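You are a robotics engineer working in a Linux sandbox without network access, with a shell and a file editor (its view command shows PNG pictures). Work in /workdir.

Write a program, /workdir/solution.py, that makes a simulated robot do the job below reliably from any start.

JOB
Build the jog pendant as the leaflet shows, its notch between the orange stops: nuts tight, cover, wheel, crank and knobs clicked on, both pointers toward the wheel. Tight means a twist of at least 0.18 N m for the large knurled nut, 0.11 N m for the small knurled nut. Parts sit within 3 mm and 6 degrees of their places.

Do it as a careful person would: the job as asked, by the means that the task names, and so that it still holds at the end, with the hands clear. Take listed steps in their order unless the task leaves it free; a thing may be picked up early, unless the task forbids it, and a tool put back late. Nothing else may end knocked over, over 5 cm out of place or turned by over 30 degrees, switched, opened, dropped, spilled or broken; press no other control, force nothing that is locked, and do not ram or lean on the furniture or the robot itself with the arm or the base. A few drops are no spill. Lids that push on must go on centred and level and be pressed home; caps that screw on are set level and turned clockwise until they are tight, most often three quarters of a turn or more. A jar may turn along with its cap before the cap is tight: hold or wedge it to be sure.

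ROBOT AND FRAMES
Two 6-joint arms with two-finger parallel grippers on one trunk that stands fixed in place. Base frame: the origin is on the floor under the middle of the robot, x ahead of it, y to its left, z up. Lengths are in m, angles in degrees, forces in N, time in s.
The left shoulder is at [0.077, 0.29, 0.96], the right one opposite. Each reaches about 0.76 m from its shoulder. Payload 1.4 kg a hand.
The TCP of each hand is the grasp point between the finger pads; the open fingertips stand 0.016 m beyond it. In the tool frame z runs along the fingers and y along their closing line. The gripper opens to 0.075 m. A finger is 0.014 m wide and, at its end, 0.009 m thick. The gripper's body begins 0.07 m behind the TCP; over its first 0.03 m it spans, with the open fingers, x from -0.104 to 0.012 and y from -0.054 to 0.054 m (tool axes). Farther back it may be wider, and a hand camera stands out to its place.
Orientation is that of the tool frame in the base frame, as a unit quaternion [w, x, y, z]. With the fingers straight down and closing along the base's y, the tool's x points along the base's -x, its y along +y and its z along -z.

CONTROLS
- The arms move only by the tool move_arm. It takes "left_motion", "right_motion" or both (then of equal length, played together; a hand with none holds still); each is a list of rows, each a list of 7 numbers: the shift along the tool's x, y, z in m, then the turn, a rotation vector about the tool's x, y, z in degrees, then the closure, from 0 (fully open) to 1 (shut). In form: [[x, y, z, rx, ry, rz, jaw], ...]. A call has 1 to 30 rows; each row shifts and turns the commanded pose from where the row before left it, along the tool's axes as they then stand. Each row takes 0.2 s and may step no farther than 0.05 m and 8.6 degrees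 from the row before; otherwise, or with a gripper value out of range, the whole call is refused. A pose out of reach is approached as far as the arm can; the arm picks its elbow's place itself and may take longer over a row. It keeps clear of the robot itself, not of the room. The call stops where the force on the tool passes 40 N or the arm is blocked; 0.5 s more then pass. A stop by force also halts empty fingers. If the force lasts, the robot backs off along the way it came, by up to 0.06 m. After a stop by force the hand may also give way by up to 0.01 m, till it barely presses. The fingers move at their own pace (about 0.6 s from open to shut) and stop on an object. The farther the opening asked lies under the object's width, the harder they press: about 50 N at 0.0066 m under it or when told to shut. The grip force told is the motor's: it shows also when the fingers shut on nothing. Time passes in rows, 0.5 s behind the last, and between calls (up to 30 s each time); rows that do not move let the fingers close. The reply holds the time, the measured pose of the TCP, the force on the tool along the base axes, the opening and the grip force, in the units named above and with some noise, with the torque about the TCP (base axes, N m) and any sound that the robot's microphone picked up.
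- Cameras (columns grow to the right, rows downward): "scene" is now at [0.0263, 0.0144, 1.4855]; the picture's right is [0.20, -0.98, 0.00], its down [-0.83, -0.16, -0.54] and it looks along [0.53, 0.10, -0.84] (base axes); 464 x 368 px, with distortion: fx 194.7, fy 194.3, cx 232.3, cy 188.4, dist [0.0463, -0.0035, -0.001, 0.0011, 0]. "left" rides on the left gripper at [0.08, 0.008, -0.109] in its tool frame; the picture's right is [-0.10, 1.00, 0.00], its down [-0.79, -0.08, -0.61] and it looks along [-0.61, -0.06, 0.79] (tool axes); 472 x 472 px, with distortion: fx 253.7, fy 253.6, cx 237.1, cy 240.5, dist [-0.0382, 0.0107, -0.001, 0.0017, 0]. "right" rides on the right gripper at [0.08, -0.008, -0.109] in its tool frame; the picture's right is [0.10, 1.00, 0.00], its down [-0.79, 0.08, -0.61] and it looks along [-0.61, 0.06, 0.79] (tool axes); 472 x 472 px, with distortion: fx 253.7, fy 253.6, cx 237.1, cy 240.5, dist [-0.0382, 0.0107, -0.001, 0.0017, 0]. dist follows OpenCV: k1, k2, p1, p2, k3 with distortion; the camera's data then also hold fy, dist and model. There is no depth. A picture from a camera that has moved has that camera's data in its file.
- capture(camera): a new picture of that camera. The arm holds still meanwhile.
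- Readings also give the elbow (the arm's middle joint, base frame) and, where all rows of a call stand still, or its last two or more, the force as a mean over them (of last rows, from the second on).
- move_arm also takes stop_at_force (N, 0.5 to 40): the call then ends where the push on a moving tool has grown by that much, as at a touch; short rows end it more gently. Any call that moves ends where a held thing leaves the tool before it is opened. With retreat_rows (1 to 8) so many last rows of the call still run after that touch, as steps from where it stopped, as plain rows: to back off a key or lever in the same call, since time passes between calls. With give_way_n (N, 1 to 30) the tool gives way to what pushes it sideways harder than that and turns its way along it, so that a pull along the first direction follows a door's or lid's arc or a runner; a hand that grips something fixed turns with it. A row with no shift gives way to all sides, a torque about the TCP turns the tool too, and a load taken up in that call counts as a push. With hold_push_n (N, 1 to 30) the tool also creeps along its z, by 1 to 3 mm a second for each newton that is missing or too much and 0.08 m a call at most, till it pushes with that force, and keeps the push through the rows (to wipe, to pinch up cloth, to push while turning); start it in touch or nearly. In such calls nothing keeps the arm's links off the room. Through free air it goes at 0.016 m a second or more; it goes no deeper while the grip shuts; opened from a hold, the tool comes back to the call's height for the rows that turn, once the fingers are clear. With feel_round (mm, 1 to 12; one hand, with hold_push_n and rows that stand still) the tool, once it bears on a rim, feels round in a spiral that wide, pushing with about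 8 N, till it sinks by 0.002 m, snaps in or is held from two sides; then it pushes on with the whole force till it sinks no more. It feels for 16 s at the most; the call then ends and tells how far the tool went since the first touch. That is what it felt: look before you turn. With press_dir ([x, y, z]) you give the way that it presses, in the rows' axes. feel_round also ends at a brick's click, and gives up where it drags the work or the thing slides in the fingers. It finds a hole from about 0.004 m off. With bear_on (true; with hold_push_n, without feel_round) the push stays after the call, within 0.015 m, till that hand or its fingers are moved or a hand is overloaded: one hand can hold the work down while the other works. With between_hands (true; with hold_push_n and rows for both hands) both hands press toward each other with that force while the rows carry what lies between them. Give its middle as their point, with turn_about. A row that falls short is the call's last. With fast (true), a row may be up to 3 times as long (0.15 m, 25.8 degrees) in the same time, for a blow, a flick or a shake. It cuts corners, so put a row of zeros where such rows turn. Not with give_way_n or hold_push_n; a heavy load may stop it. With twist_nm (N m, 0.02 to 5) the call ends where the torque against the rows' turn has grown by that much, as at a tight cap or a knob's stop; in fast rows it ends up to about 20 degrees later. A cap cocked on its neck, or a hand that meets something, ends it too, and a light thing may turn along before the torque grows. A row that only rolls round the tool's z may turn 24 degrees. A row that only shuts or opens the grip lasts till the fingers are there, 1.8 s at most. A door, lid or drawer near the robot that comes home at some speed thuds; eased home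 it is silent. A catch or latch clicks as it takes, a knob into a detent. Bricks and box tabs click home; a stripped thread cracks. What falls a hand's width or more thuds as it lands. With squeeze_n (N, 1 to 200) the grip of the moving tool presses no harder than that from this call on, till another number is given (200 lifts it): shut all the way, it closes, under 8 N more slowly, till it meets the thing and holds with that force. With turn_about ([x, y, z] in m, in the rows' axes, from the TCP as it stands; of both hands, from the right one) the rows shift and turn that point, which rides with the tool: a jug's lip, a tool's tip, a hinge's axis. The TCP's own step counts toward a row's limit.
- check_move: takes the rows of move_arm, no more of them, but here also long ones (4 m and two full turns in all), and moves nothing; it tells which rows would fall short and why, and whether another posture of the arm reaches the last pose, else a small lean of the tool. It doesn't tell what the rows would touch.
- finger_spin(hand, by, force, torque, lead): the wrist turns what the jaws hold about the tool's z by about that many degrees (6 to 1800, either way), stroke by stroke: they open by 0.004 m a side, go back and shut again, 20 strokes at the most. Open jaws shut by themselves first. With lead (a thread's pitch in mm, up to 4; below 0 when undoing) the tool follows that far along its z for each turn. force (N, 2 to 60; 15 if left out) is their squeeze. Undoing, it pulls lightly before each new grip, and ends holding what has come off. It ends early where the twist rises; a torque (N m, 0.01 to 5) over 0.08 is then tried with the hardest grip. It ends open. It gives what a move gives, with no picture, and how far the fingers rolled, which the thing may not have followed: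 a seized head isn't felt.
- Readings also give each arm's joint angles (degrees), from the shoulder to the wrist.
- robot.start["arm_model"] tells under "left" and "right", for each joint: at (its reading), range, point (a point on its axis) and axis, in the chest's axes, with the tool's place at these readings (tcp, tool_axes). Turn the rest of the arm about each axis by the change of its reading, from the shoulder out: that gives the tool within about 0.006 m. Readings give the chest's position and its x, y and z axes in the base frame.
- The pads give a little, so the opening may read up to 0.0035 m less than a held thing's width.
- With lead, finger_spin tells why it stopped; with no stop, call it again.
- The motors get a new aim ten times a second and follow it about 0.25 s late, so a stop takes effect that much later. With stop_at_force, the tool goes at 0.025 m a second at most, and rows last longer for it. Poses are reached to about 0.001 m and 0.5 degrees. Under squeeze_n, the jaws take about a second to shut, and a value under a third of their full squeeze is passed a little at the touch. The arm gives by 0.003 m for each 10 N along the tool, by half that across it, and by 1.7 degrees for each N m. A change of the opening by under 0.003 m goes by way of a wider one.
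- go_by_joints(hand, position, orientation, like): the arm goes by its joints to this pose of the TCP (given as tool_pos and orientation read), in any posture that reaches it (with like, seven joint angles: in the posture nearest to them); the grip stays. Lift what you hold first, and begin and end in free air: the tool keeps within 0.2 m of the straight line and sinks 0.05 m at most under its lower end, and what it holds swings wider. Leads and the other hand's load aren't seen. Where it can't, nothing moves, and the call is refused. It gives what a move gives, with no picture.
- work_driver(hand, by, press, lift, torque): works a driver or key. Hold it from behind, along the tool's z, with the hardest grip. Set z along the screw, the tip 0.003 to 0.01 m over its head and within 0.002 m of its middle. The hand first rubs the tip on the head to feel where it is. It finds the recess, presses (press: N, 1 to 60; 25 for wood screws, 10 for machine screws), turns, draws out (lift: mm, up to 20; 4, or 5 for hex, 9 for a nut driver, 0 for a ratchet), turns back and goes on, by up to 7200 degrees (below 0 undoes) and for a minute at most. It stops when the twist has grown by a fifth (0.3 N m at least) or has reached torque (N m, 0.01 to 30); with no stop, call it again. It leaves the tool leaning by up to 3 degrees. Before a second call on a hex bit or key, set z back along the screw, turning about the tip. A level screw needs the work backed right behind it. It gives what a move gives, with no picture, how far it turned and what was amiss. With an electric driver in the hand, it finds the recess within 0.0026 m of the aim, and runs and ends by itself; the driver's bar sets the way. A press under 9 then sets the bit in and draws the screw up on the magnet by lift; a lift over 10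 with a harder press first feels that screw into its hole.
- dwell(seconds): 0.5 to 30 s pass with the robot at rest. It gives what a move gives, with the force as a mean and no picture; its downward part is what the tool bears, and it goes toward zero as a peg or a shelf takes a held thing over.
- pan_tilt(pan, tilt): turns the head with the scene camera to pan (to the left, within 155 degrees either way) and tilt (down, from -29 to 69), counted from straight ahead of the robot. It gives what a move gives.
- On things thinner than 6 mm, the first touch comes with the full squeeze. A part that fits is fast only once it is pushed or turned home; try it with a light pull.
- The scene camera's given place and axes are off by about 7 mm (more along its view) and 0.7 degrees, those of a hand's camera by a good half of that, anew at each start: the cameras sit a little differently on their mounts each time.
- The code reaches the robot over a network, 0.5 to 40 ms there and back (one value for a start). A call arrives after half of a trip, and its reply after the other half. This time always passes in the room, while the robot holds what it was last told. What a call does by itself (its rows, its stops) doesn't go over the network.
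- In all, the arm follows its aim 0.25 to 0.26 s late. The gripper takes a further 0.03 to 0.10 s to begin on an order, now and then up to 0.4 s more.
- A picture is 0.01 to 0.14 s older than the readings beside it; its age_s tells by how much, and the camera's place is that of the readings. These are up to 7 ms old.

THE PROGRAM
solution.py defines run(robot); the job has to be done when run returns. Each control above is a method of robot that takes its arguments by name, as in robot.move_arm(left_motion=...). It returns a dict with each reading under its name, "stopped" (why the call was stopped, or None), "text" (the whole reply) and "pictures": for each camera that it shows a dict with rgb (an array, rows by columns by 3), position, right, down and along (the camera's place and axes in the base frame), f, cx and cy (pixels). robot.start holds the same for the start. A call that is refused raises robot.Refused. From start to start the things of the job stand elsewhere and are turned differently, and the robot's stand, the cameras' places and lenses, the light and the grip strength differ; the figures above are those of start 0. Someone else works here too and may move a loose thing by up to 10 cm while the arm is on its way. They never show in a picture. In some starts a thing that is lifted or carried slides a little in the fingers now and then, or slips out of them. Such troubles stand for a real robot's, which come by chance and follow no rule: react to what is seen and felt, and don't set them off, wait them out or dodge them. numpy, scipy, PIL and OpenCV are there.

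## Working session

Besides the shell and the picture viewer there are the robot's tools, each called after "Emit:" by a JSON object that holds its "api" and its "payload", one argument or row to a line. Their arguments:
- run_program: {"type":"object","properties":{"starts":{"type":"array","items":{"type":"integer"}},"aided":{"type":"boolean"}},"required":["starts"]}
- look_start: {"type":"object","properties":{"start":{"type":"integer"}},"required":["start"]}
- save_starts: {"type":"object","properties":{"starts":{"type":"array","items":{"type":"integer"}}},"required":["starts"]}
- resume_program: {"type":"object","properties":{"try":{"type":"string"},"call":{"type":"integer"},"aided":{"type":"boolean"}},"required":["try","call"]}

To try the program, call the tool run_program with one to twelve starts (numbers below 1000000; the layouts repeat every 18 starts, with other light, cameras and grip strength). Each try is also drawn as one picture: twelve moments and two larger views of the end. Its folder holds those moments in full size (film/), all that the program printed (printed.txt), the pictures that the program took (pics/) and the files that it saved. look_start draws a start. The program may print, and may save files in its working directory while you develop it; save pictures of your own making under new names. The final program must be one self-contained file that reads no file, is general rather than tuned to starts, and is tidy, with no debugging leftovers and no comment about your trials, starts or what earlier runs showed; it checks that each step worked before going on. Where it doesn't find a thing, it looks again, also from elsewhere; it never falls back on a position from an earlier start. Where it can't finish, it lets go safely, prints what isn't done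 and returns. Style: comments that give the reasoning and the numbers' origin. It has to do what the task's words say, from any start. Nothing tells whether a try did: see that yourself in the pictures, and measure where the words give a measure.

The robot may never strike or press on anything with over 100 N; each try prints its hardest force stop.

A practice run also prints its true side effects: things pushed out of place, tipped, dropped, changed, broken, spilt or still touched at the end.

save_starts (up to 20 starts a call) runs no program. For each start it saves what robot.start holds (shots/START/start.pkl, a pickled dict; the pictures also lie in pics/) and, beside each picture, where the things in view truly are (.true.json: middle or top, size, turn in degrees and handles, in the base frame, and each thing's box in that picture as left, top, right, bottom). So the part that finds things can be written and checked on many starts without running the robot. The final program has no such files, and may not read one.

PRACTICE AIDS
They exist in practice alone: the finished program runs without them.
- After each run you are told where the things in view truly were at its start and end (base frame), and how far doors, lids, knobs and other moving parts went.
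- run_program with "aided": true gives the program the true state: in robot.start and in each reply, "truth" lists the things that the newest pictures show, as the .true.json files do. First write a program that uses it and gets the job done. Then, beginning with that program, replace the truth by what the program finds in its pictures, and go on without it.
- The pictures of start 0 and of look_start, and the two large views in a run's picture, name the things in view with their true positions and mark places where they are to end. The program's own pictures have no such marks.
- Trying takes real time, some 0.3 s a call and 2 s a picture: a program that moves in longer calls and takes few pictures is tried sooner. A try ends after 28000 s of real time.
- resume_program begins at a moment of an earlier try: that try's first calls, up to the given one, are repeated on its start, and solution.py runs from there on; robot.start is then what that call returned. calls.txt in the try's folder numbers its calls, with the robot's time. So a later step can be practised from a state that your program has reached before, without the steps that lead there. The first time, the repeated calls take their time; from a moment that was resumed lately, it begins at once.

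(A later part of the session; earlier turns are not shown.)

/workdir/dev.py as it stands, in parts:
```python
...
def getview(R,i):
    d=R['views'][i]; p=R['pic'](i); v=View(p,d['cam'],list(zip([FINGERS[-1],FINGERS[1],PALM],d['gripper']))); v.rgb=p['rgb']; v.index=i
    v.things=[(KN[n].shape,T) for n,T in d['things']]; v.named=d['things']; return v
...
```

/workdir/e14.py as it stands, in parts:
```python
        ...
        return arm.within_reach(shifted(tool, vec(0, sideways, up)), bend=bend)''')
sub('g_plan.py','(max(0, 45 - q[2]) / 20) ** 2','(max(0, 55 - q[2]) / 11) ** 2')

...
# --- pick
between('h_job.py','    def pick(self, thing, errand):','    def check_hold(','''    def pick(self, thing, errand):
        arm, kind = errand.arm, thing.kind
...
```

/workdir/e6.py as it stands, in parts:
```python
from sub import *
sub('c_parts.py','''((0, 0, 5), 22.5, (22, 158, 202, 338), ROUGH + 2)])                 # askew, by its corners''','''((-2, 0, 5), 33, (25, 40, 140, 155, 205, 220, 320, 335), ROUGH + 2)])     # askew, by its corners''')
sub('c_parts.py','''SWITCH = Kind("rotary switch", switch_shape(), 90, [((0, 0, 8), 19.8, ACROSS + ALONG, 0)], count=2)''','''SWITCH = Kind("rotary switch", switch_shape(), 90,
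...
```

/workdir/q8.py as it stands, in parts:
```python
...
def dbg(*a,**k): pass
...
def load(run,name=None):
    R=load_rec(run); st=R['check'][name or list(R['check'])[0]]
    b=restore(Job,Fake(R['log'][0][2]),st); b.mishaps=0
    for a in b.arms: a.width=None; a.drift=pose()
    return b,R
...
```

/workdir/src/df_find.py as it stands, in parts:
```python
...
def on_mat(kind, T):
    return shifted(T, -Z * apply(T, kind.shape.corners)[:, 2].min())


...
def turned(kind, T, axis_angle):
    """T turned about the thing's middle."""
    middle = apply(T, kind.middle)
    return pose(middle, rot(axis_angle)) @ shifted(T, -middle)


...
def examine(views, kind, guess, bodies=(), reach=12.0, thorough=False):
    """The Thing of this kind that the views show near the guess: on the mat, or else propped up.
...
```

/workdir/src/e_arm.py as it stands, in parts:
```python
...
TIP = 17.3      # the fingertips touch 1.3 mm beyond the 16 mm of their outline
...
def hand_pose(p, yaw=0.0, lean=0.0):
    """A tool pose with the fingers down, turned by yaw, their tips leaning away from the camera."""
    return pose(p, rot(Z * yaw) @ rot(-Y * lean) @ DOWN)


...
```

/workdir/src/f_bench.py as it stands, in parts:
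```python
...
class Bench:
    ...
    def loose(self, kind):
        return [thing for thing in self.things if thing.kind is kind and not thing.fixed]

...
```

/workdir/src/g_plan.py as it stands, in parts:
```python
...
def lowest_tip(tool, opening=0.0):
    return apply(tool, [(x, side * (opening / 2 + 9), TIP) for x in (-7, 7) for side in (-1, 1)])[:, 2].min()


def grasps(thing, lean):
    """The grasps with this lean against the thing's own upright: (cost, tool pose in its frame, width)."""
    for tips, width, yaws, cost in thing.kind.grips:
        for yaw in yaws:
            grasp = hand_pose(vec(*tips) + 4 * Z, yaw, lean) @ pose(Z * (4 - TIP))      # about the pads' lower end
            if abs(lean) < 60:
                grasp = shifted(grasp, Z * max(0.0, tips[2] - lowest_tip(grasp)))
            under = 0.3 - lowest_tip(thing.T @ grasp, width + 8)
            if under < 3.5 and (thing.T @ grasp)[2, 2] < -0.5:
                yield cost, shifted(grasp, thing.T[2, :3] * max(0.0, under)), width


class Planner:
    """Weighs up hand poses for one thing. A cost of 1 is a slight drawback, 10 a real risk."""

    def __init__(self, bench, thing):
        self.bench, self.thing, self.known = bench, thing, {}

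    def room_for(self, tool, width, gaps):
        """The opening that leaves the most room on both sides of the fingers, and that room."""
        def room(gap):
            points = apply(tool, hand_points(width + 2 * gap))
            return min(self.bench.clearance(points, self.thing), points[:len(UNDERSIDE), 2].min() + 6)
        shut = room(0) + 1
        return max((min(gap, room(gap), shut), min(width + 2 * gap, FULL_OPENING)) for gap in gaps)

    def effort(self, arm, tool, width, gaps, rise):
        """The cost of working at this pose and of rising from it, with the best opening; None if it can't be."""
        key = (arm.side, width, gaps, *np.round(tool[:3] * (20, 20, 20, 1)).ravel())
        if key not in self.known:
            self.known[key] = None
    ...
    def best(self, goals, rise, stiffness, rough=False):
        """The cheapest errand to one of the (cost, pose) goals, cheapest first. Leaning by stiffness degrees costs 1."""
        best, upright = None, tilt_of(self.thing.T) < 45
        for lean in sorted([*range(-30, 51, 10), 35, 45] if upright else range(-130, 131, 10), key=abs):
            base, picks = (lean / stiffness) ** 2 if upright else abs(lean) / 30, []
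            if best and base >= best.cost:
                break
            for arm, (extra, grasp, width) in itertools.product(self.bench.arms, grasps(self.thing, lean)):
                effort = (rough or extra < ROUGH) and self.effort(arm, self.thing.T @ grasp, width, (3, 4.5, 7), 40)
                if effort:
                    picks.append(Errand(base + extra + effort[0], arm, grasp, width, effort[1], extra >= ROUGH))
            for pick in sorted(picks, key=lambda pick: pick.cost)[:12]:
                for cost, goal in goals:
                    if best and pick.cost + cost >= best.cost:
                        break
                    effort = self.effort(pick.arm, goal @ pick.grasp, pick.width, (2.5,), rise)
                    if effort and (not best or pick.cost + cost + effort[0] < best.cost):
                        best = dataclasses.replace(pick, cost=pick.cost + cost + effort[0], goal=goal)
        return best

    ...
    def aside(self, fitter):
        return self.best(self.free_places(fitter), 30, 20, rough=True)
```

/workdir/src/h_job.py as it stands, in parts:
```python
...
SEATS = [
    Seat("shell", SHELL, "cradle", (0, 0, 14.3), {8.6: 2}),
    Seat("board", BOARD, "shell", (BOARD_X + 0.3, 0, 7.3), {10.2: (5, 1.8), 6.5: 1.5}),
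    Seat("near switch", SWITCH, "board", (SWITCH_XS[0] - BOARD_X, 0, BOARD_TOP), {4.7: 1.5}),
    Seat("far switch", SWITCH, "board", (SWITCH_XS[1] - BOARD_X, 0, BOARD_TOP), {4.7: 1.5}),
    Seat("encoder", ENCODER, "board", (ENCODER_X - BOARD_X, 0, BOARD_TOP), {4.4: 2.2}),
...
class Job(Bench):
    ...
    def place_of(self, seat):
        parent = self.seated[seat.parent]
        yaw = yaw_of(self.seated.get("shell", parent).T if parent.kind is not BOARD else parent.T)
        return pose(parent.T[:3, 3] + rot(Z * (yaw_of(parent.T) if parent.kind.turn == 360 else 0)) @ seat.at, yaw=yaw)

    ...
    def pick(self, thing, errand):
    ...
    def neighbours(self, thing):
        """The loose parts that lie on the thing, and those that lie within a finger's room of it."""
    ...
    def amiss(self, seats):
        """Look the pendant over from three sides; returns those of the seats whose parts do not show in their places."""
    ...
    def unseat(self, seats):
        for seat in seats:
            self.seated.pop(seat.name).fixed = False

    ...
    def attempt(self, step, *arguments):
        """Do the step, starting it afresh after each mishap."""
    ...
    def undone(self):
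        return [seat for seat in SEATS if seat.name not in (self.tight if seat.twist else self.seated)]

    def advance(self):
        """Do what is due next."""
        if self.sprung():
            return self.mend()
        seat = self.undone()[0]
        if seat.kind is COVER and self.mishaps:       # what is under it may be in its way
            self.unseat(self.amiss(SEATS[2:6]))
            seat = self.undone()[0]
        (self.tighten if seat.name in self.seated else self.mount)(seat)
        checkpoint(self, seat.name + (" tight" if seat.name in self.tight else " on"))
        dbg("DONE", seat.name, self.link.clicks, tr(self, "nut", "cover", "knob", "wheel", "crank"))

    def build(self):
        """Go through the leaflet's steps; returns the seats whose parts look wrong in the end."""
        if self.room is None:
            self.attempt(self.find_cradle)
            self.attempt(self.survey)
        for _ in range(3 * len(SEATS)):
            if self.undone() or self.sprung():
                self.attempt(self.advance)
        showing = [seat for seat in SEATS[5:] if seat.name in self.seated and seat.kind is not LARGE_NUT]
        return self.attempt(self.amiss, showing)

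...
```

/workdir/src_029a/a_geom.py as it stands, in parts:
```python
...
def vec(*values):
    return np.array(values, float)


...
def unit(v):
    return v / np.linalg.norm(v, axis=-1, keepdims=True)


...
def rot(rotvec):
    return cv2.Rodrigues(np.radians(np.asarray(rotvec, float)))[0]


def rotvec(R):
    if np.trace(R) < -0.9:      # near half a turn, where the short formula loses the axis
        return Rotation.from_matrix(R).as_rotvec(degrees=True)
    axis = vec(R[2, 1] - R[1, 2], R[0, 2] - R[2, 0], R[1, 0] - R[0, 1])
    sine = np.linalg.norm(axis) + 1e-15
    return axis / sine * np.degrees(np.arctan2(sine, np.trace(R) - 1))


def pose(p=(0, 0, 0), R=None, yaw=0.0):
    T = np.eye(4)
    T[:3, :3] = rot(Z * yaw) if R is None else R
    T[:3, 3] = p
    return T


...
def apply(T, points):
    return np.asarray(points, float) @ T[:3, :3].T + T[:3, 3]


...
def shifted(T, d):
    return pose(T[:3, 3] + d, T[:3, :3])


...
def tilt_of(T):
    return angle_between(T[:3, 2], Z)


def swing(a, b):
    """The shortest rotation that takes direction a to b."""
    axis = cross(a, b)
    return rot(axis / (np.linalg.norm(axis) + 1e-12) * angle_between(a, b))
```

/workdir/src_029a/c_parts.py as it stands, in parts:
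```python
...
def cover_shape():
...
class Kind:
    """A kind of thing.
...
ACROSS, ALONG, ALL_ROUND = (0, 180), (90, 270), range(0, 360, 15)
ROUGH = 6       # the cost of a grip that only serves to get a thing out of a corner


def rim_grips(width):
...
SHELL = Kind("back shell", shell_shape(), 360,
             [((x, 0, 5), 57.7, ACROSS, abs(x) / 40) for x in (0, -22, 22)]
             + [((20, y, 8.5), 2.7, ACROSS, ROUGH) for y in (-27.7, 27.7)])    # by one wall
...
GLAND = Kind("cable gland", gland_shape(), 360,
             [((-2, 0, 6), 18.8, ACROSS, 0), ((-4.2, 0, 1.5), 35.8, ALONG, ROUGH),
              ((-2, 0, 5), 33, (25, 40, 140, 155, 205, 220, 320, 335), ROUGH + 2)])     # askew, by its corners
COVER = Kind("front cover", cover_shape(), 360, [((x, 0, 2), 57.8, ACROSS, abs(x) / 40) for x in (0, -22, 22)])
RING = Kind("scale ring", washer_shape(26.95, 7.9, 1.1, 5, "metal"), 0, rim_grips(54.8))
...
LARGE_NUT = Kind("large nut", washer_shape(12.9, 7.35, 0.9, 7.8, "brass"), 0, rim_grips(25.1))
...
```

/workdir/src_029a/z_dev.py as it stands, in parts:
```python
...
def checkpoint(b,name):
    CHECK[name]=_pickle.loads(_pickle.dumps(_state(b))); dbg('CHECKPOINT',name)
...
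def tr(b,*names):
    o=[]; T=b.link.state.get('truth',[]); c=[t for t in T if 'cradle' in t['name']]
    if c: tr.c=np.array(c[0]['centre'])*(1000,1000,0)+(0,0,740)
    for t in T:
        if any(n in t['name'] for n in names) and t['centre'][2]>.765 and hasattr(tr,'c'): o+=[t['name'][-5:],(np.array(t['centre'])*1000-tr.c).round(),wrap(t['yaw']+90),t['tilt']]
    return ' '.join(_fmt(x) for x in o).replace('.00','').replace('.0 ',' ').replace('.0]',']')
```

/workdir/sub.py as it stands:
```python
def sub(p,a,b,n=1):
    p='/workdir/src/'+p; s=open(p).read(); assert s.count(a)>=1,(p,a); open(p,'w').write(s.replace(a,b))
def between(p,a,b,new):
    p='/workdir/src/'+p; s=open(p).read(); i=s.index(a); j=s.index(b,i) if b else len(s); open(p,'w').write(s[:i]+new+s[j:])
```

```bash
cd /workdir && cat > e15.py <<'EOF'
from sub import *
between('h_job.py','''        seat = self.undone()[0]
        if seat.kind is COVER''','    def build(self):','''        if self.mishaps and [seat.kind for seat in self.undone()[:1]] == [COVER]:       # what is under it may be in its way
            self.unseat(self.amiss(SEATS[2:6]))
        for seat in self.undone()[:1]:
            (self.tighten if seat.name in self.seated else self.mount)(seat)
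            checkpoint(self, seat.name + (" tight" if seat.name in self.tight else " on"))
            dbg("DONE", seat.name, self.link.clicks, tr(self, "nut", "cover", "knob", "wheel", "crank"))

''')
sub('h_job.py','''        showing = [seat for seat in SEATS[5:] if seat.name in self.seated and seat.kind is not LARGE_NUT]
        return self.attempt(self.amiss, showing)''','''        showing = [seat for seat in SEATS if seat.name in self.seated and (seat.clicks or seat.kind is GLAND)]
        return self.attempt(self.amiss, showing)''')
between('g_plan.py','def grasps(thing, lean):','class Planner:','''def grasps(thing, lean):
    """The grasps with this lean against the thing's own upright: (cost, tool pose in its frame, width)."""
    for tips, width, yaws, cost in thing.kind.grips:
        for yaw in yaws:
            grasp = hand_pose(vec(*tips) + 4 * Z, yaw, lean) @ pose(Z * (4 - TIP))      # about the pads' lower end
            if abs(lean) < 60:
                grasp = shifted(grasp, Z * max(0.0, tips[2] - lowest_tip(grasp)))
            options, height = [(cost, grasp, width)], thing.kind.height
            slope = np.arcsin(np.clip((thing.T @ grasp)[2, 1], -1, 1))
            # A wide thing that leans on its side is taken by two opposite edges, with the hand more nearly upright.
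            for roll in slope * vec(0, 0.5, 0.8) if width > 55 and 0.15 < abs(slope) < 1 else ():
                depth = (width * abs(np.sin(roll)) - height * np.cos(roll)) / 2 + 6
                rolled = pose((*tips[:2], height / 2), grasp[:3, :3] @ rot(X * np.degrees(roll))) @ pose(Z * (depth - TIP))
                options.append((cost + ROUGH + 4 * abs(roll), rolled, width * np.cos(roll) + height * abs(np.sin(roll))))
            for price, tool, span in options:
                under = 0.3 - lowest_tip(thing.T @ tool, span + 8)
                if under < 3.5 and (thing.T @ tool)[2, 2] < -0.5:
                    yield price, shifted(tool, thing.T[2, :3] * max(0.0, under)), span


def tipped(kind, grasp, width):
    """How a thing is set down at the origin from this grasp: tipped as far as the hand needs, to fall upright by itself."""
    closing = unit(grasp[:3, 1] * (1, 1, 0))
    R = swing(grasp[:3, 1], closing)
    lean = np.degrees(np.arctan2(*-(R @ grasp[:3, :3])[2, ::2]))
    T = on_mat(kind, turned(kind, pose(), rotvec(rot(closing * (lean - np.clip(lean, -30, 50))) @ R)))
    return shifted(T, Z * max(0.0, 0.3 - lowest_tip(T @ grasp, width + 8)))


''')
sub('g_plan.py','''        """The cheapest errand to one of the (cost, pose) goals, cheapest first. Leaning by stiffness degrees costs 1."""''',
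'''        """The cheapest errand to one of the (cost, pose) goals, cheapest first. Leaning by stiffness degrees costs 1.

        A rough errand only has to leave the thing on the mat.
        """''')
sub('g_plan.py','''                for cost, goal in goals:
                    if best and pick.cost + cost >= best.cost:
                        break
                    effort = self.effort(pick.arm, goal @ pick.grasp, pick.width, (2.5,), rise)
                    if effort and (not best or pick.cost + cost + effort[0] < best.cost):
                        best = dataclasses.replace(pick, cost=pick.cost + cost + effort[0], goal=goal)
''','''                tip = tipped(self.thing.kind, pick.grasp, pick.width) if rough else pose()
                pick.cost += (tilt_of(tip) / (4 + self.thing.kind.radius / 2)) ** 2
                for cost, goal in goals if tilt_of(tip) < 2 * self.thing.kind.radius else ():
                    if best and pick.cost + cost >= best.cost:
                        break
                    effort = self.effort(pick.arm, goal @ tip @ pick.grasp, pick.width, (2.5,), rise)
                    if effort and (not best or pick.cost + cost + effort[0] < best.cost):
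                        best = dataclasses.replace(pick, cost=pick.cost + cost + effort[0], goal=goal @ tip)
''')
sub('g_plan.py','''        for cost, goal in goals:
            effort = self.effort(arm, goal @ grasp, width, (4,), 30)
''','''        for cost, goal in goals:
            goal = goal @ tipped(self.thing.kind, grasp, width)
            effort = self.effort(arm, goal @ grasp, width, (4,), 30)
''')
sub('c_parts.py','''COVER = Kind("front cover", cover_shape(), 360, [((x, 0, 2), 57.8, ACROSS, abs(x) / 40) for x in (0, -22, 22)])''',
'''COVER = Kind("front cover", cover_shape(), 360, [((x, 0, 2), 57.8, ACROSS, cost) for x, cost in LENGTHWISE])''')
sub('c_parts.py','''[((x, 0, 5), 57.7, ACROSS, abs(x) / 40) for x in (0, -22, 22)]''','''[((x, 0, 5), 57.7, ACROSS, cost) for x, cost in LENGTHWISE]''')
sub('c_parts.py','''ROUGH = 6       # the cost of a grip that only serves to get a thing out of a corner
''','''ROUGH = 6       # the cost of a grip that only serves to get a thing out of a corner
LENGTHWISE = [(0, 0), (-22, 0.5), (22, 0.5), (-45, ROUGH), (45, ROUGH), (-62, ROUGH + 2), (62, ROUGH + 2)]
''')
EOF
python3 e15.py && ./build.sh t_job.py && cat q8.py && cat > q20.py <<'EOF'
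from q8 import *
import time
b,R=load('028_start0'); 
print([k for k in R['check']])
v=getview(R,232); j=[i for i,(n,T) in enumerate(v.named) if n=='front cover'][0]
th=examine([v,getview(R,231)],COVER,v.named[j][1],v.things[:j]+v.things[j+1:],9,True); print(th.quality,tilt_of(th.T))
b,R=load('028_start0','gland on')
t=b.loose(COVER)[0]; t.T=th.T; print(b.neighbours(t))
t0=time.time(); P=Planner(b,t); e=P.best([(0,b.place_of(SEATS[6]))],48,8); print('direct',e and e.cost,time.time()-t0)
e=P.aside(b.arms[0]); print(e and (e.cost,e.arm.side,e.width,e.opening,tilt_of(e.goal),e.goal[:3,3],apply(e.grasp,Z*TIP),180-tilt_of(t.T@e.grasp),180-tilt_of(e.grasp)),time.time()-t0)
EOF
python3 q20.py
```

```text
# offline planning check from a checkpoint: vantage + errands for all loose things
from dev import *
import sys,time
exec(open('src/z_dev.py').read())
def dbg(*a,**k): pass
class Fake:
    def __init__(s,st): s.start=st
def load(run,name=None):
    R=load_rec(run); st=R['check'][name or list(R['check'])[0]]
    b=restore(Job,Fake(R['log'][0][2]),st); b.mishaps=0
    for a in b.arms: a.width=None; a.drift=pose()
    return b,R
if __name__=='__main__':
  for run,p,yaw in (('027_start6',(-79,348,0),29),('027_start4',(-94,362,0),174)):
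    b,R=load(run)
    for t in b.loose(GLAND): b.things.remove(t)
    g=Thing(GLAND,pose(p,yaw=yaw)@pose((4.2,0,0))); b.things.append(g); arm=b.arms[0]
    for turn in (-35,35):
        T=b.vantage(arm,g.middle,215,turn); print(turn, None if T is None else (T[:3,3],yaw_of(T@pose(yaw=180)),180-tilt_of(T)))
    t0=time.time(); e=Planner(b,g).aside(arm); print(e and (e.cost,e.width,180-tilt_of(e.grasp),e.goal[:3,3]),time.time()-t0)
['shell on', 'board on', 'near switch on', 'far switch on', 'encoder on', 'gland on']
0.5930741161265549 35.04352220186864
([], [])
direct None 0.08321380615234375Traceback (most recent call last):
  File "/workdir/q20.py", line 10, in <module>
    e=P.aside(b.arms[0]); print(e and (e.cost,e.arm.side,e.width,e.opening,tilt_of(e.goal),e.goal[:3,3],apply(e.grasp,Z*TIP),180-tilt_of(t.T@e.grasp),180-tilt_of(e.grasp)),time.time()-t0)
  File "<string>", line 139, in aside
  File "<string>", line 93, in best
  File "<string>", line 72, in effort
  File "<string>", line 172, in solve
AttributeError: 'Arm' object has no attribute 'bend'. Did you mean: 'send'?
```

```bash
cd /workdir; ls; wc -l src/*.py; cat build.sh; cat q8.py; cat q20.py; cat src/z_dev.py
```

```text
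__pycache__
_state.py
build.sh
cmp.py
colours.pkl
cradle_fit.pkl
cradles.pkl
dev.py
e1.py
e10.py
e11.py
e12.py
e13.py
e14.py
e15.py
e2.py
e3.py
e4.py
e5.py
e6.py
e7.py
e8.py
e9.py
ev
landings.pkl
lay.py
layouts.py
leaf.py
lg
lib0.py
m_board.py
m_board2.py
m_cradle.py
m_cradle2.py
m_cradle3.py
m_cradle4.py
m_finger.py
m_right.py
m_shell.py
m_shell2.py
m_small.py
meas.py
mounts.pkl
mounts2.pkl
parts_data.py
pics
q1.py
q10.py
q11.py
q12.py
q13.py
q14.py
q15.py
q16.py
q17.py
q17a.txt
q17b.txt
q18.py
q19.py
q2.py
q20.py
q3.py
q4.py
q5.py
q6.py
q7.py
q8.py
q9.py
q9a.txt
q9b.txt
rd.py
rec.py
resume.py
rj.py
runs
sheet.py
shots
show.py
solution.py
src
src_027
src_028
src_029a
start0
sub.py
t.py
t_arm.py
t_arm2.py
t_bias.py
t_collect.py
t_dims.py
t_dither.py
t_exp.py
t_find.py
t_job.py
t_lag.py
t_mat.py
t_model.py
t_nut.py
t_ortho.py
t_plan.py
t_probe.py
t_size.py
t_survey.py
t_tb.py
t_tune.py
t_wall.py
v
vis0.py
z.py
    99 src/a_geom.py
   131 src/b_shape.py
   243 src/c_parts.py
   230 src/d_view.py
   368 src/df_find.py
   346 src/e_arm.py
   247 src/f_bench.py
   139 src/g_plan.py
   721 src/h_job.py
    71 src/z_dev.py
  2595 total
#!/bin/bash
cd /workdir; (cat src/[a-y]*_*.py src/z_dev.py; cat "$@") > solution.py; python3 -m py_compile solution.py
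# offline planning check from a checkpoint: vantage + errands for all loose things
from dev import *
import sys,time
exec(open('src/z_dev.py').read())
def dbg(*a,**k): pass
class Fake:
    def __init__(s,st): s.start=st
def load(run,name=None):
    R=load_rec(run); st=R['check'][name or list(R['check'])[0]]
    b=restore(Job,Fake(R['log'][0][2]),st); b.mishaps=0
    for a in b.arms: a.width=None; a.drift=pose()
    return b,R
if __name__=='__main__':
  for run,p,yaw in (('027_start6',(-79,348,0),29),('027_start4',(-94,362,0),174)):
    b,R=load(run)
    for t in b.loose(GLAND): b.things.remove(t)
    g=Thing(GLAND,pose(p,yaw=yaw)@pose((4.2,0,0))); b.things.append(g); arm=b.arms[0]
    for turn in (-35,35):
        T=b.vantage(arm,g.middle,215,turn); print(turn, None if T is None else (T[:3,3],yaw_of(T@pose(yaw=180)),180-tilt_of(T)))
    t0=time.time(); e=Planner(b,g).aside(arm); print(e and (e.cost,e.width,180-tilt_of(e.grasp),e.goal[:3,3]),time.time()-t0)
from q8 import *
import time
b,R=load('028_start0'); 
print([k for k in R['check']])
v=getview(R,232); j=[i for i,(n,T) in enumerate(v.named) if n=='front cover'][0]
th=examine([v,getview(R,231)],COVER,v.named[j][1],v.things[:j]+v.things[j+1:],9,True); print(th.quality,tilt_of(th.T))
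b,R=load('028_start0','gland on')
t=b.loose(COVER)[0]; t.T=th.T; print(b.neighbours(t))
t0=time.time(); P=Planner(b,t); e=P.best([(0,b.place_of(SEATS[6]))],48,8); print('direct',e and e.cost,time.time()-t0)
e=P.aside(b.arms[0]); print(e and (e.cost,e.arm.side,e.width,e.opening,tilt_of(e.goal),e.goal[:3,3],apply(e.grasp,Z*TIP),180-tilt_of(t.T@e.grasp),180-tilt_of(e.grasp)),time.time()-t0)


# ======================= DEV ONLY =======================
import pickle as _pickle, time as _time, traceback as _tb
class _Rec:
    def __init__(s,robot):
        s._r=robot; s.start=robot.start; s.Refused=robot.Refused; s.log=[('start',{},s._strip(robot.start))]; s.n=0; s.npic=0; s.truth={}
    def _strip(s,r):
        r=dict(r)
        if 'pictures' in r: r['pictures']={c:{k:v for k,v in p.items() if k!='rgb'} for c,p in r['pictures'].items()}
        return r
    def __getattr__(s,name):
        def f(**k):
            r=getattr(s._r,name)(**k); s.log.append((name,k,s._strip(r))); s.n+=1
            if name=='capture': s.npic+=1; r['pictures'][k['camera']]['index']=s.npic
            if 'time_s' in r: s.t=r['time_s']
            extra=[l for l in r.get('text','').split('\n') if not l.startswith(('time_s','left_','right_','chest','head','left joints','right joints','stops so far')) and l.strip()]
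            if extra and name!='capture': dbg('  >>',name,*extra,quiet=True)
            return r
        return f
    t=0
REC=None; MARKS=[]; LINES=[]; VIEWS={}
_view_init=View.__init__
def _vi(s,picture,cam,gripper):
    _view_init(s,picture,cam,gripper); s.index=picture.get('index')
View.__init__=_vi
def _fmt(a):
    if isinstance(a,(float,np.floating)): return '%.2f'%a
    if isinstance(a,np.ndarray): return '['+' '.join('%.1f'%x for x in a.ravel())+']'
    return str(a)
def dbg(*a,quiet=False,view=None,show=(),fit=None,**k):
    line=' '.join(_fmt(x) for x in a)+''.join(f' {n}={_fmt(x)}' for n,x in k.items())
    if fit is not None: line+=' q=%.2f n=%d'%(fit.quality,fit.count)
    if view is not None:
        line+=f' #{view.index}'
        VIEWS[view.index]=dict(cam=view.cam,gripper=[T for _,T in view.gripper],things=[(t.kind.name,t.T.copy()) for t in BENCH[0].things] if BENCH else [])
    if REC is not None: line='%4d %4.0fs '%(REC.n+N0,REC.t)+line
    LINES.append(line)
    if not quiet and LOUD: print(line)
BENCH=[]; N0=0; LOUD=False
def _kind(name): return [k for k in LOOSE_KINDS+[CRADLE] if k.name==name][0]
def _state(b):
    ix=lambda t:None if t is None else b.things.index(t)
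    return dict(n=REC.n+N0,things=[{**t.__dict__,'kind':t.kind.name} for t in b.things],
        arms=[{**{k:v for k,v in a.__dict__.items() if k!='link'},'held':ix(a.held)} for a in b.arms],
        bench={k:v for k,v in b.__dict__.items() if k not in('link','arms','things','cradle','seated','last_goal','shunned')},seated={k:ix(t) for k,t in getattr(b,'seated',{}).items()},clicks=b.link.clicks,state={k:v for k,v in b.link.state.items() if k not in('pictures','truth')})
CHECK={}
def checkpoint(b,name):
    CHECK[name]=_pickle.loads(_pickle.dumps(_state(b))); dbg('CHECKPOINT',name)
def restore(cls,robot,st):
    global N0
    N0=st['n']; b=cls.__new__(cls); b.link=Link(robot); b.link.state={**st['state'],**b.link.state}; b.__dict__.update(st['bench']); b.things=[]; b.last_goal=None; b.shunned=[]; b.link.clicks=st.get('clicks',0); b.__dict__.setdefault('turned',{}); b.__dict__.setdefault('tight',set())
    for d in st['things']:
        t=Thing(_kind(d['kind']),d['T']); t.__dict__.update({**d,'kind':t.kind}); b.things.append(t)
    b.cradle=b.things[0]; b.arms=[]; b.seated={k:b.things[i] for k,i in st['seated'].items()}
    for d in st['arms']:
        a=Arm.__new__(Arm); a.__dict__.update(d); a.link=b.link; a.held=None if d['held'] is None else b.things[d['held']]; b.arms.append(a)
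    BENCH[:]=[b]; return b
def dev_run(robot,main):
    global REC
    REC=_Rec(robot); np.set_printoptions(precision=2,suppress=True,linewidth=200); t0=_time.time(); c0=_time.process_time()
    try: main(REC)
    except Exception: LINES.append(_tb.format_exc()); print(_tb.format_exc().strip().split("\n")[-1][:200])
    _pickle.dump(dict(n0=N0,log=REC.log,marks=MARKS,views=VIEWS,check=CHECK),open('rec.pkl','wb')); open('log.txt','w').write('\n'.join(LINES)+'\n')
    print('real %.0f cpu %.0f'%(_time.time()-t0,_time.process_time()-c0))
def tr(b,*names):
    o=[]; T=b.link.state.get('truth',[]); c=[t for t in T if 'cradle' in t['name']]
    if c: tr.c=np.array(c[0]['centre'])*(1000,1000,0)+(0,0,740)
    for t in T:
        if any(n in t['name'] for n in names) and t['centre'][2]>.765 and hasattr(tr,'c'): o+=[t['name'][-5:],(np.array(t['centre'])*1000-tr.c).round(),wrap(t['yaw']+90),t['tilt']]
    return ' '.join(_fmt(x) for x in o).replace('.00','').replace('.0 ',' ').replace('.0]',']')
```

```bash
cd /workdir; ls runs | tail -20; df -h . | tail -1
```

```text
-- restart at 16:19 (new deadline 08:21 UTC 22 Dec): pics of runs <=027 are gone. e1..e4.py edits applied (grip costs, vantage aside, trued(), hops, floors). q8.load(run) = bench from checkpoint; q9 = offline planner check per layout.
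023_start1
023_start13
023_start16
023_start3
023_start5
024_start5
025_start5
026_start5
027_start0
027_start2
027_start4
027_start6
027_start7
027_start9
028_start0
028_start10
028_start11
028_start2
028_start4
028_start9
/dev/vda        252G  2.8G   79G   4% /
```

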